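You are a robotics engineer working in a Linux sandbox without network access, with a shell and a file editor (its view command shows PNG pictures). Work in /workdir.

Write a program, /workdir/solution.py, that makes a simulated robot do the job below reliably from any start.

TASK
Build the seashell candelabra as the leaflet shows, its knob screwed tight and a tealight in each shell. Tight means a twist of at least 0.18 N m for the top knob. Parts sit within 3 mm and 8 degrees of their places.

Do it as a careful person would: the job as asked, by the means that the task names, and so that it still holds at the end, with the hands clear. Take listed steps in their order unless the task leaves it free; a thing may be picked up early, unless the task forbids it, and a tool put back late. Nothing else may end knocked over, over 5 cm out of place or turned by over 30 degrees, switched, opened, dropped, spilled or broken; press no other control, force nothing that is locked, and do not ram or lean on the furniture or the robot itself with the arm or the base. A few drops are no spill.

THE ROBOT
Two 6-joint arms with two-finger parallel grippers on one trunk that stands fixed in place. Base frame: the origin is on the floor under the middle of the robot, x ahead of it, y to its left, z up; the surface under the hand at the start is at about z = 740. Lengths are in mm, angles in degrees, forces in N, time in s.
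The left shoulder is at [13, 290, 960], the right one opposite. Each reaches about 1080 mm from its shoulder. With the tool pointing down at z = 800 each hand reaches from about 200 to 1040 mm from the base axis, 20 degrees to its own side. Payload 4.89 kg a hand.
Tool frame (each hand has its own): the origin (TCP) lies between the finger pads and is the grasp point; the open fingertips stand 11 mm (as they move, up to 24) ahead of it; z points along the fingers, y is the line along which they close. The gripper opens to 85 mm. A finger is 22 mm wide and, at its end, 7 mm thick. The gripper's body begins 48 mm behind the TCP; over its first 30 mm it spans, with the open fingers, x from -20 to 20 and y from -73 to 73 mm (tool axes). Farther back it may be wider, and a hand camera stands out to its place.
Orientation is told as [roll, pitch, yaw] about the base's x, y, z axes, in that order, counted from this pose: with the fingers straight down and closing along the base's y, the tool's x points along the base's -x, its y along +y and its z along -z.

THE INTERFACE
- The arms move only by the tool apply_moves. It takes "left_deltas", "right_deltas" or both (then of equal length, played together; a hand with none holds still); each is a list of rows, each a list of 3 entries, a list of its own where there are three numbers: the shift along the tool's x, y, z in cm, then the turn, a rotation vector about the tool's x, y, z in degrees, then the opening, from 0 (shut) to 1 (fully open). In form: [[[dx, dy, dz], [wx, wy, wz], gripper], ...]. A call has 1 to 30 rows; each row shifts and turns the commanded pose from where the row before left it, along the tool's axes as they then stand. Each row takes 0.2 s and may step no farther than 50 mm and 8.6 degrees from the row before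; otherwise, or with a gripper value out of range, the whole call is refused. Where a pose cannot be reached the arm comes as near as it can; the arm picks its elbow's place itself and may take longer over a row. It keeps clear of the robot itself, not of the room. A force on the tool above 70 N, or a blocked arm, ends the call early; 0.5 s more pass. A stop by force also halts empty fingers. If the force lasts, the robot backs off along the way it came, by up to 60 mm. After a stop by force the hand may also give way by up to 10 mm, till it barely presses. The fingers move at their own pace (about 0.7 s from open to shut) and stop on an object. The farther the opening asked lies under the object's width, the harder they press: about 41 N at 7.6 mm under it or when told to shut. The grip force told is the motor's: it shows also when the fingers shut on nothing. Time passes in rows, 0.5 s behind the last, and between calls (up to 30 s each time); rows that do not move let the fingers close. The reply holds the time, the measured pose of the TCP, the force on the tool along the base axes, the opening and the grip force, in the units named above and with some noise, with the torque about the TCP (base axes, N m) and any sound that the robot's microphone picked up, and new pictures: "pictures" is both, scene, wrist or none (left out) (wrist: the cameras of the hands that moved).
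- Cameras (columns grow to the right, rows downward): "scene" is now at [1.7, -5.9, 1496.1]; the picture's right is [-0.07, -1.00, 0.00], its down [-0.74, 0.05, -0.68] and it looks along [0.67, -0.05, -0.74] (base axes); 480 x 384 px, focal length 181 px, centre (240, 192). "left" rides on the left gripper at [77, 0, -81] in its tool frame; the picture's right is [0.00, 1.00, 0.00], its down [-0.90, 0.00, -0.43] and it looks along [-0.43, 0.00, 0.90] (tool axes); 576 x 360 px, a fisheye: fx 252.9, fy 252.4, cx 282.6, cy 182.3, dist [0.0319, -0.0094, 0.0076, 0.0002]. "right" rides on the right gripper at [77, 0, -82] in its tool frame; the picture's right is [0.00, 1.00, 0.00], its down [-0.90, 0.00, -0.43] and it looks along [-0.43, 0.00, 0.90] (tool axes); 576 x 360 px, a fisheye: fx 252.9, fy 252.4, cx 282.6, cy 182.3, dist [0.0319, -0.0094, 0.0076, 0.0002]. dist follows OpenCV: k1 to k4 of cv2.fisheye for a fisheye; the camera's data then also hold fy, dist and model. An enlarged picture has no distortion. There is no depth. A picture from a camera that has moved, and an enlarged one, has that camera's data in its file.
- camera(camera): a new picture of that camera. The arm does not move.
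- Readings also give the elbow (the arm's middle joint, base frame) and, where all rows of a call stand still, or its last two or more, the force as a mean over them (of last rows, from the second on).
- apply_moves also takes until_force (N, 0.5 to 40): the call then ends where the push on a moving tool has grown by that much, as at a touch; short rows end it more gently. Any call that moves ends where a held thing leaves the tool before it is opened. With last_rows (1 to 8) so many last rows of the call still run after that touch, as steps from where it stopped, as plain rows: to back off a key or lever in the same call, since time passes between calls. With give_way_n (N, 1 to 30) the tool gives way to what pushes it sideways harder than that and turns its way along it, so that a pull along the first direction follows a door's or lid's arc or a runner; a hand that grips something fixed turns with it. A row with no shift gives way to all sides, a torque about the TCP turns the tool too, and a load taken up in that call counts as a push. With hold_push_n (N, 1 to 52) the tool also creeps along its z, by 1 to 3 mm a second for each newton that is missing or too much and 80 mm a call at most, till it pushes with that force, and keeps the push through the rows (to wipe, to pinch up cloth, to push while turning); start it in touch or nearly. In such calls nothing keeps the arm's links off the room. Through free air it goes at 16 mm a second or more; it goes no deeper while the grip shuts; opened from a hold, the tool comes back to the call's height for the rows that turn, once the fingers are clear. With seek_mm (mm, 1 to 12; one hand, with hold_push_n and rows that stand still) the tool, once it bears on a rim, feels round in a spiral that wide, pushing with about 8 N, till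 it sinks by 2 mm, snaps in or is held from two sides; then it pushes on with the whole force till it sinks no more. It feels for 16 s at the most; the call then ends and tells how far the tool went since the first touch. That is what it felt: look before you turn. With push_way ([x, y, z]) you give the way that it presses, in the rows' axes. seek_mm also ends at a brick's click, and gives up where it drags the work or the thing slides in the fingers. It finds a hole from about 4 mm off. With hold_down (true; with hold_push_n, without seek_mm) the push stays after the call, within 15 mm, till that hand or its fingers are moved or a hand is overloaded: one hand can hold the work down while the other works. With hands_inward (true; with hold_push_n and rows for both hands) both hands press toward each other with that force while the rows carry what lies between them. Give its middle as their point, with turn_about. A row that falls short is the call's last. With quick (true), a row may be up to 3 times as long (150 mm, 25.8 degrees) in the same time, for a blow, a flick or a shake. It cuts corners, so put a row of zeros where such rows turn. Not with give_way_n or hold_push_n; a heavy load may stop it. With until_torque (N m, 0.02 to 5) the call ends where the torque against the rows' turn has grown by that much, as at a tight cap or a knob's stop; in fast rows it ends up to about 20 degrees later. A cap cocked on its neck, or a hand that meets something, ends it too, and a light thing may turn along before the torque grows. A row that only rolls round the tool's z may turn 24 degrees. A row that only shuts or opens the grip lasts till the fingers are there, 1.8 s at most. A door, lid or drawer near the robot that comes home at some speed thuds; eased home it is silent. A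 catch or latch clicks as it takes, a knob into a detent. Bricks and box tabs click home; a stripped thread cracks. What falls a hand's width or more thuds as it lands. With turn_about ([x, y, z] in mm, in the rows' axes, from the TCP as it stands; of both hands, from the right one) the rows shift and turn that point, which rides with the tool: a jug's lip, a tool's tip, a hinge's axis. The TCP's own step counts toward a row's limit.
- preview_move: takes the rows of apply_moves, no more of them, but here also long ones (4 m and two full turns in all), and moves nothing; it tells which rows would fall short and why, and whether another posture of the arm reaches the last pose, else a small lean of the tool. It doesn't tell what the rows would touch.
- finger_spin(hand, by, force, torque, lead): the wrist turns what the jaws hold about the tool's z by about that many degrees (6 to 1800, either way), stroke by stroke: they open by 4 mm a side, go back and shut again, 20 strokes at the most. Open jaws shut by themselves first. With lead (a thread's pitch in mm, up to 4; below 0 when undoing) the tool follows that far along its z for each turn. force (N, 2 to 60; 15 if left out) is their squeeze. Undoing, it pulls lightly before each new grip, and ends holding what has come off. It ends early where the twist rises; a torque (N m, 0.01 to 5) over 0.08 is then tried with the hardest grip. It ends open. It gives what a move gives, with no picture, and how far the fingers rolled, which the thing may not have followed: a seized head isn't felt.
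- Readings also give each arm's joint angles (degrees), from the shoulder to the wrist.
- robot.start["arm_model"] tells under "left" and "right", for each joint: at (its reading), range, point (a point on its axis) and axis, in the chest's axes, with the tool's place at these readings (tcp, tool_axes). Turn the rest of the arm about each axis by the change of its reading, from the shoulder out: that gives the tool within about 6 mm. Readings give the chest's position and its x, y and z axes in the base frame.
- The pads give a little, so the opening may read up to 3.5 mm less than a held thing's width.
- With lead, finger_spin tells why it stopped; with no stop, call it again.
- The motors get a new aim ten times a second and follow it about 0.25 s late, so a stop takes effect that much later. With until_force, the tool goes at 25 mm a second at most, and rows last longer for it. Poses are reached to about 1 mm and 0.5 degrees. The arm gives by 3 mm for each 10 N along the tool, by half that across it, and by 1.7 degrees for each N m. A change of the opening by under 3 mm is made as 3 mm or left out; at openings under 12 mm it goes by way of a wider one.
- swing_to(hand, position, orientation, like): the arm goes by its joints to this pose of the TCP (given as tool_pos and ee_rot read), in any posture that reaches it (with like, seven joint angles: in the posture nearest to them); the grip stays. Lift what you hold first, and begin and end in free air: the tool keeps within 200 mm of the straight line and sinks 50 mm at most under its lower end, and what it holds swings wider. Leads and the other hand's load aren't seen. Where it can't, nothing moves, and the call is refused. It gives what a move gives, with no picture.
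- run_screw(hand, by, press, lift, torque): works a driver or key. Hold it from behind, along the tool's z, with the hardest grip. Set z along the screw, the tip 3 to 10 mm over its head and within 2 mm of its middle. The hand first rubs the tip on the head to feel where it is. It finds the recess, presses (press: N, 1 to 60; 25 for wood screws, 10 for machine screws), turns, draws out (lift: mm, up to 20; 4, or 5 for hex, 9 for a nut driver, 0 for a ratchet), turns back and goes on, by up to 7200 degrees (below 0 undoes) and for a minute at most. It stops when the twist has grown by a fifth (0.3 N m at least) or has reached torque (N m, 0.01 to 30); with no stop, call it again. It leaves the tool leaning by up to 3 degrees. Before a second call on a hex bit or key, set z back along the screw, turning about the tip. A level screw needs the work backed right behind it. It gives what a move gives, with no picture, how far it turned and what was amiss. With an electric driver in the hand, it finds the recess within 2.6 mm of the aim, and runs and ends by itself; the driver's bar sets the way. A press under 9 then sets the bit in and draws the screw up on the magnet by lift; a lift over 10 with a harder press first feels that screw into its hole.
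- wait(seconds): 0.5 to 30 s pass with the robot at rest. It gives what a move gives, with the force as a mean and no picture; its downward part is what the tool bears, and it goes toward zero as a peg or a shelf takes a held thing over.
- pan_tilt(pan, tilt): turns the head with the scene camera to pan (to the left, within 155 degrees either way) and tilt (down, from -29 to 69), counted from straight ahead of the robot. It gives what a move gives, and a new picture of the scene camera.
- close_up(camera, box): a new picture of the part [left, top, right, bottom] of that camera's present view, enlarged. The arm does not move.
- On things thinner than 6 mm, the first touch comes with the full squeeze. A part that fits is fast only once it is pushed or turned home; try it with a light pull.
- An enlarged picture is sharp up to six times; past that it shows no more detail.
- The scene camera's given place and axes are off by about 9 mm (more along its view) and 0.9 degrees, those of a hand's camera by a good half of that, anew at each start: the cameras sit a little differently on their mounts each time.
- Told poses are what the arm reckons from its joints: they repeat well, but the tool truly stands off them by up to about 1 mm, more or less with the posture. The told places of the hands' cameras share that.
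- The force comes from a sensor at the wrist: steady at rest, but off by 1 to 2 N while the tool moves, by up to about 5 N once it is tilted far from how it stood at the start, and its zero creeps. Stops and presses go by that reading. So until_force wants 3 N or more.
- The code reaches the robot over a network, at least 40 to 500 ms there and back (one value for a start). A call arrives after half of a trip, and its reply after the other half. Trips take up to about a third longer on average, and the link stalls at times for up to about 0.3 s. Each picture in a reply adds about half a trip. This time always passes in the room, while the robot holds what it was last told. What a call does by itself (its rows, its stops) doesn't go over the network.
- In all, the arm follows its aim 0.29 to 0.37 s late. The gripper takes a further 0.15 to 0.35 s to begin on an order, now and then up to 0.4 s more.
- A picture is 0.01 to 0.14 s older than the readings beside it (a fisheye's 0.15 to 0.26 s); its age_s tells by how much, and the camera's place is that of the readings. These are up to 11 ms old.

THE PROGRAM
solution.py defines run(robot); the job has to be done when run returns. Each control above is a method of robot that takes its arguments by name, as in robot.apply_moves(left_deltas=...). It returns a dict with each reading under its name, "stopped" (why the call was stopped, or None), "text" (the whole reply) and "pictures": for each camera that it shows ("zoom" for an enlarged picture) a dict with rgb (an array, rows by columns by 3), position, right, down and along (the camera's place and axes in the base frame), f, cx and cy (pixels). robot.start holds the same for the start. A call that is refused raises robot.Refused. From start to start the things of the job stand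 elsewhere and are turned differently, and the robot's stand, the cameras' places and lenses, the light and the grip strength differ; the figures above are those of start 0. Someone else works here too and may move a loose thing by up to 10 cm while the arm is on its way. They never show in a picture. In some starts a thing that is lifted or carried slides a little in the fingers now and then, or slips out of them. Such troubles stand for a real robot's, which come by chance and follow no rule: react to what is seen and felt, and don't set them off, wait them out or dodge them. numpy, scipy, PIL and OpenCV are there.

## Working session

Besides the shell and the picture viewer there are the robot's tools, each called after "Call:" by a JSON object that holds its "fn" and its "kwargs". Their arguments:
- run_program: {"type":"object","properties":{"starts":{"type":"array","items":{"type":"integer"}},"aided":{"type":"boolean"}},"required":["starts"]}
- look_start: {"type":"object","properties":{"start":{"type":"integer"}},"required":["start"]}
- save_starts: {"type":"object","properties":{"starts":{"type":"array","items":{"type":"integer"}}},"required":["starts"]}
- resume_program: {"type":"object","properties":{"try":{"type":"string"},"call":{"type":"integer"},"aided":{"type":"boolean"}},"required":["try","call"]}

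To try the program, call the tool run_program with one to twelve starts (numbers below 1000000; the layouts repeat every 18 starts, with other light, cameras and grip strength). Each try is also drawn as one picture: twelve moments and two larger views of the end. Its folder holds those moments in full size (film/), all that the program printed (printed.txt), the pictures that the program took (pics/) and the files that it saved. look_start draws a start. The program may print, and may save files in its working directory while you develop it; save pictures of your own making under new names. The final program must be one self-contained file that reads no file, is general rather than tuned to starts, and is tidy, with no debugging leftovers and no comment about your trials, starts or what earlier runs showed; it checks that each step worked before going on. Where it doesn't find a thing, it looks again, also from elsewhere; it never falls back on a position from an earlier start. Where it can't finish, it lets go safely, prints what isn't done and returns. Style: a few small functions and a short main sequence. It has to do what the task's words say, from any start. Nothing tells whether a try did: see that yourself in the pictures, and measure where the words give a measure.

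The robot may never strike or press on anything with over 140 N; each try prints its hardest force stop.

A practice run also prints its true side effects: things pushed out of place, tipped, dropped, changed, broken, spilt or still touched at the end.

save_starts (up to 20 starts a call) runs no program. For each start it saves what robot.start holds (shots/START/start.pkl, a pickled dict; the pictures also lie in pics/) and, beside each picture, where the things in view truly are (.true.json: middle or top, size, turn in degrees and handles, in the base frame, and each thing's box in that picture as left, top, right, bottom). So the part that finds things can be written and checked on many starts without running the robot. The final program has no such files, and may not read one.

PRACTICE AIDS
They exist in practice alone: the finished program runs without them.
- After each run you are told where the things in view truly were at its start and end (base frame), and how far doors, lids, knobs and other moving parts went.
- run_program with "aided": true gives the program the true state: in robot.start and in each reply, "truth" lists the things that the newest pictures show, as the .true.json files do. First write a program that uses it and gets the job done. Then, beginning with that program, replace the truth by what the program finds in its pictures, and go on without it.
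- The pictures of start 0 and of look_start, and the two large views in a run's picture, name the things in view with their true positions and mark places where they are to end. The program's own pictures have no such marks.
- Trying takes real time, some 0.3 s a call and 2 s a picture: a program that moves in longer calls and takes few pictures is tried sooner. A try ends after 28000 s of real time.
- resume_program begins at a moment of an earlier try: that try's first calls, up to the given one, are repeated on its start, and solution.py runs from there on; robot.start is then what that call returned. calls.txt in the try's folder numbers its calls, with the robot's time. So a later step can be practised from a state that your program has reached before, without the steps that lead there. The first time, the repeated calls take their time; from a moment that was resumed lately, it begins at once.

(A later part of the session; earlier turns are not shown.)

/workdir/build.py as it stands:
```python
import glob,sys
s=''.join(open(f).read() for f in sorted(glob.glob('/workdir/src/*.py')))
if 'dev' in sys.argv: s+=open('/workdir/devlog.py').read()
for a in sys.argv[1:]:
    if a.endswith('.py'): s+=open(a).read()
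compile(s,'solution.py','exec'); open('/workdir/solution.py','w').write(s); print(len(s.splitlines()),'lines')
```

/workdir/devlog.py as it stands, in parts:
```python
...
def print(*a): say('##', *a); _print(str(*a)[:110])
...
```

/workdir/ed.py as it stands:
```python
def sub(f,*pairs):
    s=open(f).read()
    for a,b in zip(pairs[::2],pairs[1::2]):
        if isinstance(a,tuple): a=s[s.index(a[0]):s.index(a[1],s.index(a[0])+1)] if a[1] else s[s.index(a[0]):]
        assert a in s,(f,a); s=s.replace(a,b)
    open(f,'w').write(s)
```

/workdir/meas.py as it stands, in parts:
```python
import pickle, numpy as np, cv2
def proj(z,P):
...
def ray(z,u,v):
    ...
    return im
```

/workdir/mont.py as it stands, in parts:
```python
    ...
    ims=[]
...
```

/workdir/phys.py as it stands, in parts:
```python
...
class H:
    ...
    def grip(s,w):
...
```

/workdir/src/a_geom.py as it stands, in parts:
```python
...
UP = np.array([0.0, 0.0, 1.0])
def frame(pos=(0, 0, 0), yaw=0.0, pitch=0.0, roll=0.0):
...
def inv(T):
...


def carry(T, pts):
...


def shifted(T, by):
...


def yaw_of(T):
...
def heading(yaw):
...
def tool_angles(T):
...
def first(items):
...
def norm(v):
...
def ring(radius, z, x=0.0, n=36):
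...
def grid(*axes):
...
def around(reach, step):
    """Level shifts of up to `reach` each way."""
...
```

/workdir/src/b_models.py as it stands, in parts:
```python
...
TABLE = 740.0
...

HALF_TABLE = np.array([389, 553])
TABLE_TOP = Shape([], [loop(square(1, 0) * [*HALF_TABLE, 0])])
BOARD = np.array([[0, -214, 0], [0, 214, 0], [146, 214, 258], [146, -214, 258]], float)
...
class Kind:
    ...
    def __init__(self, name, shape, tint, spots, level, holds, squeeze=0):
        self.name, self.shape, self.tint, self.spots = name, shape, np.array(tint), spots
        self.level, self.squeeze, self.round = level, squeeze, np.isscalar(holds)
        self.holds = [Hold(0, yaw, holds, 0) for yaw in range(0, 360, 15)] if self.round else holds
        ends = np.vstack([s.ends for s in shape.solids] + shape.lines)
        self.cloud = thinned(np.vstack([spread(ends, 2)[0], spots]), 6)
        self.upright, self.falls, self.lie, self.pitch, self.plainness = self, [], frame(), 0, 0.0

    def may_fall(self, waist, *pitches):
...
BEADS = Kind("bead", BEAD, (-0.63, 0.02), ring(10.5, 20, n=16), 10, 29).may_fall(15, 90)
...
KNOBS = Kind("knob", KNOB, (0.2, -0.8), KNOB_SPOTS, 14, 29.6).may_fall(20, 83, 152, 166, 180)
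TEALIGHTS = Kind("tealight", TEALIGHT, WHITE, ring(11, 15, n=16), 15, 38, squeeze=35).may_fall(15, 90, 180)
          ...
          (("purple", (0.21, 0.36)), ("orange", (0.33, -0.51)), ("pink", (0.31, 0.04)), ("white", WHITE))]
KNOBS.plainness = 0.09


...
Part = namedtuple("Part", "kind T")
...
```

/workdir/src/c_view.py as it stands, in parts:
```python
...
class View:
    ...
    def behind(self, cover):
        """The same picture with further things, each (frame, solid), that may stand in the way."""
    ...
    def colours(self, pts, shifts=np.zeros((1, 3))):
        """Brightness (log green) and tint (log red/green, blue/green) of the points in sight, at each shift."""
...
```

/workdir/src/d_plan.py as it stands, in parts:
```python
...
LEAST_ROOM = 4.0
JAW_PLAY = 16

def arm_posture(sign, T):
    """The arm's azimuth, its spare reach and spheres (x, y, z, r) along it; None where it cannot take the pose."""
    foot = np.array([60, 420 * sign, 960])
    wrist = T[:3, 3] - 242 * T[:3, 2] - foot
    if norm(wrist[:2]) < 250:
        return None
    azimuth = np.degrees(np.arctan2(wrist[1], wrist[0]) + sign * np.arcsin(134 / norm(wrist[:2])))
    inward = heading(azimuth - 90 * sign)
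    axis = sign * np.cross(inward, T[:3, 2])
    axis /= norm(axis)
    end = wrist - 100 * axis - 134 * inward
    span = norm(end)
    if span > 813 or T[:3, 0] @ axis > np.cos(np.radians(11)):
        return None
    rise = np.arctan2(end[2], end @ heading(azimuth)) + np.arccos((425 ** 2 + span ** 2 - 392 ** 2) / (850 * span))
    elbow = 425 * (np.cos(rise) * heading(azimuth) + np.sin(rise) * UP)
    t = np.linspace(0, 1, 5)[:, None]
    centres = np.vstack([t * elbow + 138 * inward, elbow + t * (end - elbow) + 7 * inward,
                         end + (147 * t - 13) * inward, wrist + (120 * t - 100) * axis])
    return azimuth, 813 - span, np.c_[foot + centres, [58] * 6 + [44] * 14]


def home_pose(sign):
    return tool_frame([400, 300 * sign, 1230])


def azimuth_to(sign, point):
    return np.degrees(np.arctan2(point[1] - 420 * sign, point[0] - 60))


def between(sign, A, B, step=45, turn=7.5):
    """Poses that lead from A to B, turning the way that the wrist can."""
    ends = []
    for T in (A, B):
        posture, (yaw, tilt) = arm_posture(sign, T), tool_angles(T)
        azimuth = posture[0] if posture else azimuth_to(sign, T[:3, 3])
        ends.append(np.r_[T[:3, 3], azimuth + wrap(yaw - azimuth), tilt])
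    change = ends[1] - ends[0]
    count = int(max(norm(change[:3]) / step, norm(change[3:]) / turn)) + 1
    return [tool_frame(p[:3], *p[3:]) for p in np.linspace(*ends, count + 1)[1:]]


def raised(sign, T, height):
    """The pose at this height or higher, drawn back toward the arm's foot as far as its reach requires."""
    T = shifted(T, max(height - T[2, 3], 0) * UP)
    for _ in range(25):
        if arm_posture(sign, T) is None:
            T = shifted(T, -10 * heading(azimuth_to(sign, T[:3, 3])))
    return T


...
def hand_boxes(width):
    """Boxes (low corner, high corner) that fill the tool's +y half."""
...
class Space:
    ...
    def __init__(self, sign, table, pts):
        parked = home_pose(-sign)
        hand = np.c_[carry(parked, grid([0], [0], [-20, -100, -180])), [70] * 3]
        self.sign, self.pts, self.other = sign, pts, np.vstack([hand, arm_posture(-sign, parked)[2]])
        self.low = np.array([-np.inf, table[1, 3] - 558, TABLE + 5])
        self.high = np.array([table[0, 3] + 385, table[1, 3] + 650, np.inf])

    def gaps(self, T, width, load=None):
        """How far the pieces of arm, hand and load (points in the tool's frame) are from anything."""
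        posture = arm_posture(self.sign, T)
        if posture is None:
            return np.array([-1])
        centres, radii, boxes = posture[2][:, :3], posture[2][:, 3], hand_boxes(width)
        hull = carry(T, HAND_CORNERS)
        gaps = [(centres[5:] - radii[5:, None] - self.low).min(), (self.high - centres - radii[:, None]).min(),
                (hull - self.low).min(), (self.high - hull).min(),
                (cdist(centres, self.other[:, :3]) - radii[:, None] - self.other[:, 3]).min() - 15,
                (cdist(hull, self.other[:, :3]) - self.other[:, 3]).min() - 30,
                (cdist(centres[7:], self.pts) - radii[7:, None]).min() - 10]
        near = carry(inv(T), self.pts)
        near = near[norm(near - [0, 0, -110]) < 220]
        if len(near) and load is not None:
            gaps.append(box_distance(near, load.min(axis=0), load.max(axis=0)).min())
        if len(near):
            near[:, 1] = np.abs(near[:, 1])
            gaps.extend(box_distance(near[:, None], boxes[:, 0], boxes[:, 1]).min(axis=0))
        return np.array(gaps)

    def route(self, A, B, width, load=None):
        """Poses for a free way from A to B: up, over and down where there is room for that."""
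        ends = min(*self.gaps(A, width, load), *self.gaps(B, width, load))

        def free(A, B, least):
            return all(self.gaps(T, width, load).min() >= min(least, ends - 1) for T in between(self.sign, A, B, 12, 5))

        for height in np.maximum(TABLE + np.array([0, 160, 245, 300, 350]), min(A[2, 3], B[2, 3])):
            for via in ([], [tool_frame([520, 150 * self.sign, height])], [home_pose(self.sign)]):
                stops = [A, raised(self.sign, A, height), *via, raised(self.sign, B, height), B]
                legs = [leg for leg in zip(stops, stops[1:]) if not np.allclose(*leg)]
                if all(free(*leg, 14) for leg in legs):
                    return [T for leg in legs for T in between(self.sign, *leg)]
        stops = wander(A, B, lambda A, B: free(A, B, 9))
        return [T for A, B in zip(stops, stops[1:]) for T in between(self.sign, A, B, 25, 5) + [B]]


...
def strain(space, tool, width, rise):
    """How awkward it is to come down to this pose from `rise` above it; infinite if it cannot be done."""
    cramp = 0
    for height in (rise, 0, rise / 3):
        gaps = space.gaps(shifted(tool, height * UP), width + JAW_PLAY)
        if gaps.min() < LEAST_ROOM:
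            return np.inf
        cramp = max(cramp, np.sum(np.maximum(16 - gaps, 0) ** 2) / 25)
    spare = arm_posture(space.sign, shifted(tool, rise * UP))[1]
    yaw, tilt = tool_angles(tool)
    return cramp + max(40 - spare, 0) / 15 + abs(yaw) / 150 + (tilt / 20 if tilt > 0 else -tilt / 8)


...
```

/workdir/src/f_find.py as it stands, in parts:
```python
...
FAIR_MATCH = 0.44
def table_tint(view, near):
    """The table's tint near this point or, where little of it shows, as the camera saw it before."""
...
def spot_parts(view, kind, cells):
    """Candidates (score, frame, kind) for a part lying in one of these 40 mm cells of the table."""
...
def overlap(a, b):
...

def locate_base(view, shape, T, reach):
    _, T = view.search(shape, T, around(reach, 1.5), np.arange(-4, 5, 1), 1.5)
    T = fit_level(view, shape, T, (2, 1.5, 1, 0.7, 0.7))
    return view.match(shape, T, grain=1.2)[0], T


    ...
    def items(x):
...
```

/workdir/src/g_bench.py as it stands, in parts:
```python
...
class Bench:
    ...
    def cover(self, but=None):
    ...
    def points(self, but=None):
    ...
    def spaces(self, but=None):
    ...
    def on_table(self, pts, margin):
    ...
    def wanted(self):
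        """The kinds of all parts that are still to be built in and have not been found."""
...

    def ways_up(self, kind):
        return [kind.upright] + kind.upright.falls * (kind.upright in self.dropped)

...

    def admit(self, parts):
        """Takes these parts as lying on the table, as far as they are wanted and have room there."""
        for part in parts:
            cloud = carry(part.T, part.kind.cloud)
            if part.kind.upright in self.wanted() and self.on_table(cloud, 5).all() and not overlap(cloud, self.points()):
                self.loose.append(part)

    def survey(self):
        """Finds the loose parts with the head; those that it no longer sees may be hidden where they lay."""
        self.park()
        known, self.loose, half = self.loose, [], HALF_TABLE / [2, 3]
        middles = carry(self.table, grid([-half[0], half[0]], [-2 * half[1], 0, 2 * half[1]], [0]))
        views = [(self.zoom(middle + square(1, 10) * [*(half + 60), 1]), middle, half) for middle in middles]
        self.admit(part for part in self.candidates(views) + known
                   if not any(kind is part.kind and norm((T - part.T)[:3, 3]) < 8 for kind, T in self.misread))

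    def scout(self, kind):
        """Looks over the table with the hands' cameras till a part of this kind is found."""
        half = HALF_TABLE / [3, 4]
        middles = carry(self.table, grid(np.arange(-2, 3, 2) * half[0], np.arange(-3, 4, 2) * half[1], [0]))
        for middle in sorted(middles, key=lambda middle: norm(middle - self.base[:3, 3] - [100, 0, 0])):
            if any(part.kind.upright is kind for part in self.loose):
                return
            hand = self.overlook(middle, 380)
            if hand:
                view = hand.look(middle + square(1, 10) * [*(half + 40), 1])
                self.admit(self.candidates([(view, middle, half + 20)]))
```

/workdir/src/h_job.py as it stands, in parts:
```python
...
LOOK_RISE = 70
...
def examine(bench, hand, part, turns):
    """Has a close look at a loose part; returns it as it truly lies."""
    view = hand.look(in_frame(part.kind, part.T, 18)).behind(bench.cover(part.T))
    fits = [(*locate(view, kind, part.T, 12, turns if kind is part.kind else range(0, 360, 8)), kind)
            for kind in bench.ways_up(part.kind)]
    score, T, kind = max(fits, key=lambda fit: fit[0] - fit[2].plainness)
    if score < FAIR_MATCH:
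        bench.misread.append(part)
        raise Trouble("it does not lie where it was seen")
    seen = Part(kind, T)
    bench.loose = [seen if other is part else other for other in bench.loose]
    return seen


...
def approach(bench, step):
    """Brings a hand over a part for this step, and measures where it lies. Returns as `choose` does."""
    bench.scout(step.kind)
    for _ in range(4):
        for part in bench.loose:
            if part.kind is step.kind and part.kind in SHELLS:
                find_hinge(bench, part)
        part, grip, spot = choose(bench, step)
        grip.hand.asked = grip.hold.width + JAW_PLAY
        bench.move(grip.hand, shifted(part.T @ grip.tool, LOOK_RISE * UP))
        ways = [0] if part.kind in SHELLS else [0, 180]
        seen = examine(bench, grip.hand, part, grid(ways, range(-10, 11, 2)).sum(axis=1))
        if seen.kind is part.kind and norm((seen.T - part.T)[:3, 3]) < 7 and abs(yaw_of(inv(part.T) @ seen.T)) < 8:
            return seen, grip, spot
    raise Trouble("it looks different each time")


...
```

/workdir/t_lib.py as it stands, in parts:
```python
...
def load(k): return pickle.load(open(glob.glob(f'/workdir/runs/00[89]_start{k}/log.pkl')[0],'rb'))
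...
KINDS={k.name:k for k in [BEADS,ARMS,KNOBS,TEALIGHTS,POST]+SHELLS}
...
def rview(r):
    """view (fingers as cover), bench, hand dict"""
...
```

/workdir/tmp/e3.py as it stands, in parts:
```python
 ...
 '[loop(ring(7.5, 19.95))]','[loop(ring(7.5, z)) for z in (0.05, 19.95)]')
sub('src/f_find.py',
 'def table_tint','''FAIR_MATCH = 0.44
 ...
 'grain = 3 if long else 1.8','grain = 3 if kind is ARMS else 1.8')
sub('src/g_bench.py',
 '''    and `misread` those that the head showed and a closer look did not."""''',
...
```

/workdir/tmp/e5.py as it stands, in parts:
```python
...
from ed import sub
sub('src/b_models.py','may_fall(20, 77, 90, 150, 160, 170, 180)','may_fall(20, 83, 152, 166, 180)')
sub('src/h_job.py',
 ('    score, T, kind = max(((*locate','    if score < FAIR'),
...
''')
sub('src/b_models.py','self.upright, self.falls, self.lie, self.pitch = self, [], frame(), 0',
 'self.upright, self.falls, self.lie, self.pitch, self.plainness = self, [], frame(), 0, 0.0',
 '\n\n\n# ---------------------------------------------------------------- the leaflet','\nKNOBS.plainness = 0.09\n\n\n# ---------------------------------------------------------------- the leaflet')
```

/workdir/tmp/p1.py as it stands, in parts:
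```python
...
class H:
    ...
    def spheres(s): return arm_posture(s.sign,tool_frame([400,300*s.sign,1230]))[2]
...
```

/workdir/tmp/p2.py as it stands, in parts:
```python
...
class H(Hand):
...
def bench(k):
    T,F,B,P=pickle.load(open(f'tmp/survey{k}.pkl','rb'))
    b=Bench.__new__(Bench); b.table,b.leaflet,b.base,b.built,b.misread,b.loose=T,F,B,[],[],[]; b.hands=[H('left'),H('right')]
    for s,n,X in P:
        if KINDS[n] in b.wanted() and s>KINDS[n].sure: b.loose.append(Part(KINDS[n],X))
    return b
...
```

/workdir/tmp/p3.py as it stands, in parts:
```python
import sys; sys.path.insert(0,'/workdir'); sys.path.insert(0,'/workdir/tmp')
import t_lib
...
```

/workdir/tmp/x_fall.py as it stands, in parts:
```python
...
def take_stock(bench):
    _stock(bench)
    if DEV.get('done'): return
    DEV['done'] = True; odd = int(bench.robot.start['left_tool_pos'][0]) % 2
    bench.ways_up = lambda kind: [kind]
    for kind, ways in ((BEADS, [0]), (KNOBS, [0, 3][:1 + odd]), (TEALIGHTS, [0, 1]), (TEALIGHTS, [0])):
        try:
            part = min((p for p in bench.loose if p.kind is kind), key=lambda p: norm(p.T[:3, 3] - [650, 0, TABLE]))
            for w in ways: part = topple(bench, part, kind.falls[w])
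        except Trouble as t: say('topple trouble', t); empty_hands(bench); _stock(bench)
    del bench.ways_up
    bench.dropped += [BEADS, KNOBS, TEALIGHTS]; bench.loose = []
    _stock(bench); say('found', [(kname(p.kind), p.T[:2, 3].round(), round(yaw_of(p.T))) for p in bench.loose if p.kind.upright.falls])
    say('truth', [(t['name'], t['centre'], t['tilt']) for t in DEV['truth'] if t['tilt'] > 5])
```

```bash
cd /workdir && cat > tmp/e1.py <<'EOF'
import sys; sys.path.insert(0,'/workdir')
from ed import sub
sub('src/d_plan.py',
("def arm_posture(", "def home_pose"), '''Posture = namedtuple("Posture", "azimuth spare slack spheres")


def arm_posture(sign, T):
    """The arm's azimuth, its spare reach, how far it is from any of its limits, and spheres (x, y, z, r) along it."""
    foot = np.array([60, 420 * sign, 960])
    wrist = T[:3, 3] - 242 * T[:3, 2] - foot
    out = max(norm(wrist[:2]), 140)
    azimuth = np.degrees(np.arctan2(wrist[1], wrist[0]) + sign * np.arcsin(134 / out))
    inward = heading(azimuth - 90 * sign)
    axis = sign * np.cross(inward, T[:3, 2])
    axis /= norm(axis)
    end = wrist - 100 * axis - 134 * inward
    spare, span = 813 - norm(end), np.clip(norm(end), 40, 813)
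    twist = np.degrees(np.arccos(np.clip(T[:3, 0] @ axis, -1, 1)))
    rise = np.arctan2(end[2], end @ heading(azimuth)) + np.arccos((425 ** 2 + span ** 2 - 392 ** 2) / (850 * span))
    elbow = 425 * (np.cos(rise) * heading(azimuth) + np.sin(rise) * UP)
    t = np.linspace(0, 1, 5)[:, None]
    centres = np.vstack([t * elbow + 138 * inward, elbow + t * (end - elbow) + 7 * inward,
                         end + (147 * t - 13) * inward, wrist + (120 * t - 100) * axis])
    return Posture(azimuth, spare, min(spare, out - 250, twist - 11), np.c_[foot + centres, [58] * 6 + [44] * 14])


''',
("def azimuth_to", "def between"), "",
'''        posture, (yaw, tilt) = arm_posture(sign, T), tool_angles(T)
        azimuth = posture[0] if posture else azimuth_to(sign, T[:3, 3])
''', '''        azimuth, (yaw, tilt) = arm_posture(sign, T).azimuth, tool_angles(T)
''',
'''        if arm_posture(sign, T) is None:
            T = shifted(T, -10 * heading(azimuth_to(sign, T[:3, 3])))
''', '''        posture = arm_posture(sign, T)
        if posture.spare < 0:
            T = shifted(T, -10 * heading(posture.azimuth))
''',
"arm_posture(-sign, parked)[2]", "arm_posture(-sign, parked).spheres",
'''        posture = arm_posture(self.sign, T)
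        if posture is None:
            return np.array([-1])
        centres, radii, boxes = posture[2][:, :3], posture[2][:, 3], hand_boxes(width)
''', '''        spheres, boxes = arm_posture(self.sign, T).spheres, hand_boxes(width)
        centres, radii = spheres[:, :3], spheres[:, 3]
''',
'''        ends = min(*self.gaps(A, width, load), *self.gaps(B, width, load))

        def free(A, B, least):
            return all(self.gaps(T, width, load).min() >= min(least, ends - 1) for T in between(self.sign, A, B, 12, 5))
''', '''        gap = min(*self.gaps(A, width, load), *self.gaps(B, width, load)) - 1
        slack = min(1, *(arm_posture(self.sign, T).slack for T in (A, B))) - 1

        def free(A, B, least):
            return all(arm_posture(self.sign, T).slack >= slack and self.gaps(T, width, load).min() >= min(least, gap)
                       for T in between(self.sign, A, B, 12, 5))
''',
("    cramp = 0\n", "Grip = "), '''    cramp, poses = 0, [shifted(tool, height * UP) for height in (rise, 0, rise / 3)]
    slack = min(arm_posture(space.sign, T).slack for T in poses[:2])
    for T in poses:
        if slack < 0 or (gaps := space.gaps(T, width + JAW_PLAY)).min() < LEAST_ROOM:
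            return np.inf
        cramp = max(cramp, np.sum(np.maximum(16 - gaps, 0) ** 2) / 25)
    yaw, tilt = tool_angles(tool)
    return cramp + max(40 - slack, 0) / 15 + abs(yaw) / 150 + (tilt / 20 if tilt > 0 else -tilt / 8)


''')
sub('src/h_job.py',
'''        if seen.kind is part.kind and norm((seen.T - part.T)[:3, 3]) < 7 and abs(yaw_of(inv(part.T) @ seen.T)) < 8:
            return seen, grip, spot
''', '''        same = seen.kind is part.kind and norm((seen.T - part.T)[:3, 3]) < 7 and abs(yaw_of(inv(part.T) @ seen.T)) < 8
        if same and strain(bench.spaces(seen.T)[grip.hand], seen.T @ grip.tool, grip.hold.width, LOOK_RISE) < np.inf:
            return seen, grip, spot
''',
"turns if kind is part.kind else range(0, 360, 8)", "turns if kind is kind.upright else range(0, 360, 8)")
sub('tmp/p2.py', "s>KINDS[n].sure", "s>FAIR_MATCH", "b.hands=[H('left'),H('right')]", "b.hands=[H('left'),H('right')]; b.dropped=[]")
EOF
python3 tmp/e1.py && (python3 tmp/p3.py 0 1 2 3 4 5 6 7 8 > tmp/o1.txt 2>&1 & python3 tmp/p3.py 9 10 11 12 13 14 15 16 17 > tmp/o2.txt 2>&1; wait; cat tmp/o1.txt tmp/o2.txt)
```

```text
0 [656.   6.] r9 15s
1 [678. -26.] W2/0s FAIL 12 white shell no white shell can be reached 11s
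2 [553. -87.]  17s
3 [824.  32.] shift43 r10 r11 16s
4 [ 616. -110.]  18s
5 [835.  29.] r8 13s
6 [635. -25.] W3/0s W3/1s 15s
7 [394. -36.] W3/0s W3/0s 18s
8 [605. -13.]  18s
9 [654. -16.] FAIL 12 white shell no white shell can be reached 10s
10 [726. -73.] c9:11 12s
11 [790.  55.] c7:54 r7 15s
12 [ 742. -121.]  14s
13 [807. -14.]  13s
14 [783.  -1.] r9 16s
15 [ 582. -100.] W3/0s 16s
16 [462. -15.] W3/0s W3/1s 19s
17 [744. -27.] r12 17s
```

```bash
cd /workdir && cat > tmp/f3.py <<'EOF'
import sys; sys.path.insert(0,'/workdir')
from t_lib import *
L=pickle.load(open('tmp/fall_looks.pkl','rb'))
for r in L:
    if r['kind'][:4]!='teal' or not r['true']: continue
    v,b,h=rview(r); v=v.behind(b.cover(r['T'])); tilt=r['true']['tilt']
    if 20<tilt<160: continue
    res={k:(s,T) for k,s,T in r['res']}
    T=(res.get('tealight') or res.get('tealight2'))[1]
    g=table_tint(v,T[:3,3])
    z=15 if tilt<20 else 16
    l,t=v.colours(carry(T,ring(11,z,n=16)))
    l0,_=v.colours(carry(T,np.vstack([around(2.5,.5)+[0,0,zz] for zz in (15,17,19,21)])))
    lt=v.colours(around(120,12)+[*T[:2,3],TABLE])[0][0]
    print(r['name'],round(tilt),'tint',np.median(t[0],axis=0)-g,'light',round(np.median(l)-np.median(lt),2),'wick',round(np.median(l)-l0.min(),2),{k:round(s,2) for k,(s,T) in res.items()})
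EOF
python3 tmp/f3.py
```

```text
201:6 0 tint [-0.01 -0.02] light 0.11 wick 0.93 {'tealight': np.float64(0.82)}
201:8 0 tint [-0.02  0.01] light 0.08 wick 0.83 {'tealight': np.float64(0.82)}
201:93 180 tint [-0.02  0.03] light -0.59 wick 0.03 {'tealight': np.float64(0.61), 'tealight1': np.float64(0.44), 'tealight2': np.float64(0.67)}
201:99 0 tint [-0.   -0.02] light 0.36 wick 0.63 {'tealight': np.float64(0.67), 'tealight1': np.float64(0.35), 'tealight2': np.float64(0.55)}
201:105 0 tint [ 0.05 -0.12] light -0.15 wick 0.5 {'tealight': np.float64(0.81), 'tealight1': np.float64(0.44), 'tealight2': np.float64(0.79)}
201:133 0 tint [ 0.03 -0.06] light 0.03 wick 0.55 {'tealight': np.float64(0.81), 'tealight1': np.float64(0.42), 'tealight2': np.float64(0.78)}
204:6 0 tint [ 0.02 -0.05] light -0.0 wick 0.89 {'tealight': np.float64(0.81)}
204:129 0 tint [ 0.03 -0.08] light 0.03 wick 0.6 {'tealight': np.float64(0.82), 'tealight1': np.float64(0.42), 'tealight2': np.float64(0.78)}
204:145 0 tint [ 0.02 -0.08] light 0.01 wick 0.51 {'tealight': np.float64(0.82), 'tealight1': np.float64(0.41), 'tealight2': np.float64(0.79)}
204:151 0 tint [ 0.05 -0.13] light -0.06 wick 0.48 {'tealight': np.float64(0.8), 'tealight1': np.float64(0.53), 'tealight2': np.float64(0.8)}
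204:154 0 tint [ 0.05 -0.12] light -0.44 wick 0.66 {'tealight': np.float64(0.75), 'tealight1': np.float64(0.41), 'tealight2': np.float64(0.82)}
204:163 0 tint [ 0.03 -0.08] light 0.02 wick 0.54 {'tealight': np.float64(0.82), 'tealight1': np.float64(0.38), 'tealight2': np.float64(0.8)}
207:6 0 tint [-0.02 -0.02] light 0.09 wick 0.91 {'tealight': np.float64(0.83)}
210:5 0 tint [ 0.04 -0.09] light -0.42 wick 0.64 {'tealight': np.float64(0.84)}
210:7 0 tint [ 0.05 -0.13] light -0.63 wick 0.44 {'tealight': np.float64(0.73)}
214:7 0 tint [ 0.02 -0.06] light -0.15 wick 0.77 {'tealight': np.float64(0.78)}
214:104 0 tint [ 0.06 -0.14] light -0.01 wick 0.75 {'tealight': np.float64(0.81), 'tealight1': np.float64(0.38), 'tealight2': np.float64(0.79)}
214:116 0 tint [ 0.03 -0.08] light 0.02 wick 0.49 {'tealight': np.float64(0.83), 'tealight1': np.float64(0.39), 'tealight2': np.float64(0.79)}
214:122 0 tint [ 0.02 -0.07] light 0.1 wick 0.53 {'tealight': np.float64(0.82), 'tealight1': np.float64(0.4), 'tealight2': np.float64(0.8)}
214:128 0 tint [ 0.03 -0.07] light 0.01 wick 0.57 {'tealight': np.float64(0.85), 'tealight1': np.float64(0.54), 'tealight2': np.float64(0.85)}
```

```bash
cd /workdir && cat > tmp/e2.py <<'EOF'
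import sys; sys.path.insert(0,'/workdir')
from ed import sub
sub('src/b_models.py',
"        self.upright, self.falls, self.lie, self.pitch, self.plainness = self, [], frame(), 0, 0.0\n", "        self.upright, self.falls, self.lie, self.pitch = self, [], frame(), 0\n",
"KNOBS.plainness = 0.09\n", "",
"\nHALF_TABLE =", "WICK = grid(np.arange(-2.5, 3, 0.5), np.arange(-2.5, 3, 0.5), [15, 17, 19, 21])\n\nHALF_TABLE =")
sub('src/f_find.py', "def locate_base(", '''def doubt(view, kind, T):
    """How much a match overrates this way up: an upright knob has few edges, and only the wick marks a tealight's top."""
    if kind.upright is TEALIGHTS and kind.round:
        wax, middle = (view.colours(carry(T, pts))[0] for pts in (kind.spots * [1, 1, 0] + 15 * UP, WICK))
        wick = wax.size > 0 and middle.min(initial=np.inf) < np.median(wax) - 0.25
        return 0.3 * (wick != (kind is TEALIGHTS))
    return 0.09 * (kind is KNOBS)


def locate_base(''')
sub('src/g_bench.py',
("    def ways_up(", "    def admit("), '''    def falls(self, kind):
        """The ways in which a part of this kind may lie tipped over by now."""
        return kind.falls if kind in self.dropped else []

    def candidates(self, views, kinds):
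        """Parts of these kinds that may lie in these pictures (each with the area that it shows), the likeliest first."""
        cells = carry(self.table, grid(np.arange(-360, 361, 40), np.arange(-520, 521, 40), [0]))
        found, cover = [], self.cover()
        for view, middle, half in views if kinds else []:
            view = view.behind(cover)
            own = [(cell, table_tint(view, cell)) for cell in cells if np.all(np.abs(cell - middle)[:2] <= half)]
            found += [hit for kind in set(kinds) for hit in spot_parts(view, kind, own)]
        return [Part(kind, T) for score, T, kind in sorted(found, key=lambda hit: -hit[0]) if score > FAIR_MATCH]

''',
("    def admit(", "    def survey("), '''    def admit(self, parts, barred):
        """Takes these parts as lying on the table, as far as they are wanted and have room there."""
        for part in parts:
            cloud = carry(part.T, part.kind.cloud)
            fits = self.on_table(cloud, 5).all() and not overlap(cloud, self.points())
            false = any(kind is part.kind and norm((T - part.T)[:3, 3]) < 8 for kind, T in barred)
            if part.kind.upright in self.wanted() and fits and not false:
                self.loose.append(part)

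    def gather(self, views, known=(), barred=()):
        """Takes in the upright parts that the pictures show, then known ones that may be hidden, then fallen ones."""
        self.admit([*self.candidates(views, self.wanted()), *known], barred)
        self.admit(self.candidates(views, [fall for kind in self.wanted() for fall in self.falls(kind)]), barred)

''',
'"""Finds the loose parts with the head; those that it no longer sees may be hidden where they lay."""', '"""Finds the loose parts with the head."""',
("        self.admit(part for part in self.candidates(views)", "\n    def scout"), "        self.gather(views, known, self.misread)\n",
"self.admit(self.candidates([(view, middle, half + 20)]))", "self.gather([(view, middle, half + 20)])")
sub('src/h_job.py',
"            for kind in bench.ways_up(part.kind)]", "            for kind in [part.kind.upright, *bench.falls(part.kind.upright)]]",
"fit[0] - fit[2].plainness", "fit[0] - doubt(view, fit[2], fit[1])")
sub('tmp/x_fall.py', "bench.ways_up = lambda kind: [kind]", "globals()['_ex'] = examine; globals()['examine'] = lambda b, h, p, t: p", "    del bench.ways_up\n", "    globals()['examine'] = _ex\n",
 "bench.dropped += [BEADS, KNOBS, TEALIGHTS]; bench.loose = []", "bench.dropped += [BEADS, KNOBS, TEALIGHTS]; bench.loose = [p for p in bench.loose if p.kind.upright is p.kind]")
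EOF
python3 tmp/e2.py && (python3 tmp/p3.py $(for k in 0 2 3 4 5 6 7 8; do echo $k:1 $k:2 $k:3; done) > tmp/o1.txt 2>&1 & python3 tmp/p3.py $(for k in 10 11 12 13 14 15 16 17; do echo $k:1 $k:2 $k:3; done) > tmp/o2.txt 2>&1; wait; cat tmp/o1.txt tmp/o2.txt)
```

```text
0:1 [592.  40.] r9 18s
0:2 [685.  76.] FAIL 8 knob no knob can be reached 8s
0:3 [661.  69.] r8 r9 18s
2:1 [ 456. -110.]  17s
2:2 [484. -61.]  19s
2:3 [474. -55.]  17s
3:1 [807. -19.] r10 15s
3:2 [816. -45.] r8 15s
3:3 [838.  75.] W4/0s r8 r11 r12 17s
4:1 [ 536. -163.] W3/0s W4/0s 18s
4:2 [ 546. -136.]  17s
4:3 [ 686. -107.] W4/0s W4/0s 19s
5:1 [771. -48.]  15s
5:2 [788.  74.]  13s
5:3 [747.  21.]  13s
6:1 [558. -81.] r9 W3/0s W3/1s 17s
6:2 [689. -71.] W4/0s W3/0s W3/0s W3/0s 15s
6:3 [585.  21.] W3/0s W3/1s 17s
7:1 [487. -64.] W4/1s W3/0s W3/0s W4/0s 20s
7:2 [417.  25.] c11:13 W3/0s W2/0s 16s
7:3 [326.   6.] W3/0s 16s
8:1 [668.  18.]  15s
8:2 [675. -10.]  17s
8:3 [695.  24.]  16s
10:1 [656.  -8.] c9:11 15s
10:2 [679. -14.] c9:11 14s
10:3 [723.  -6.] c9:11 14s
11:1 [715.  29.] c7:54 r7 W4/0s 17s
11:2 [844. 111.] c7:54 r7 16s
11:3 [700.  36.] c5:54 r5 FAIL 7 arm no arm can be reached 8s
12:1 [767. -47.] FAIL 1 arm its seat is out of reach 2s
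12:2 [707. -70.]  15s
12:3 [ 692. -158.]  15s
13:1 [844. -63.] FAIL 3 arm its seat is out of reach 3s
13:2 [744. -43.]  15s
13:3 [798.  49.]  13s
14:1 [809.  95.]  14s
14:2 [712.  32.] r8 16s
14:3 [720.  27.]  17s
15:1 [ 494. -110.] W4/0s W3/0s W3/0s 19s
15:2 [ 500. -126.] W4/1s W3/0s W3/0s 17s
15:3 [ 522. -176.] W3/0s W3/0s W3/0s W3/1s 17s
16:1 [544. -17.] W3/0s W3/0s 18s
16:2 [550. -25.] W3/1s W4/0s 19s
16:3 [515.  21.] W3/1s W3/0s 19s
17:1 [780. -78.]  14s
17:2 [774.  29.]  14s
17:3 [760. -95.] W3/0s W4/0s 15s
```

```bash
cd /workdir && python3 build.py dev tmp/x_fall.py
```

```text
1479 lines
```

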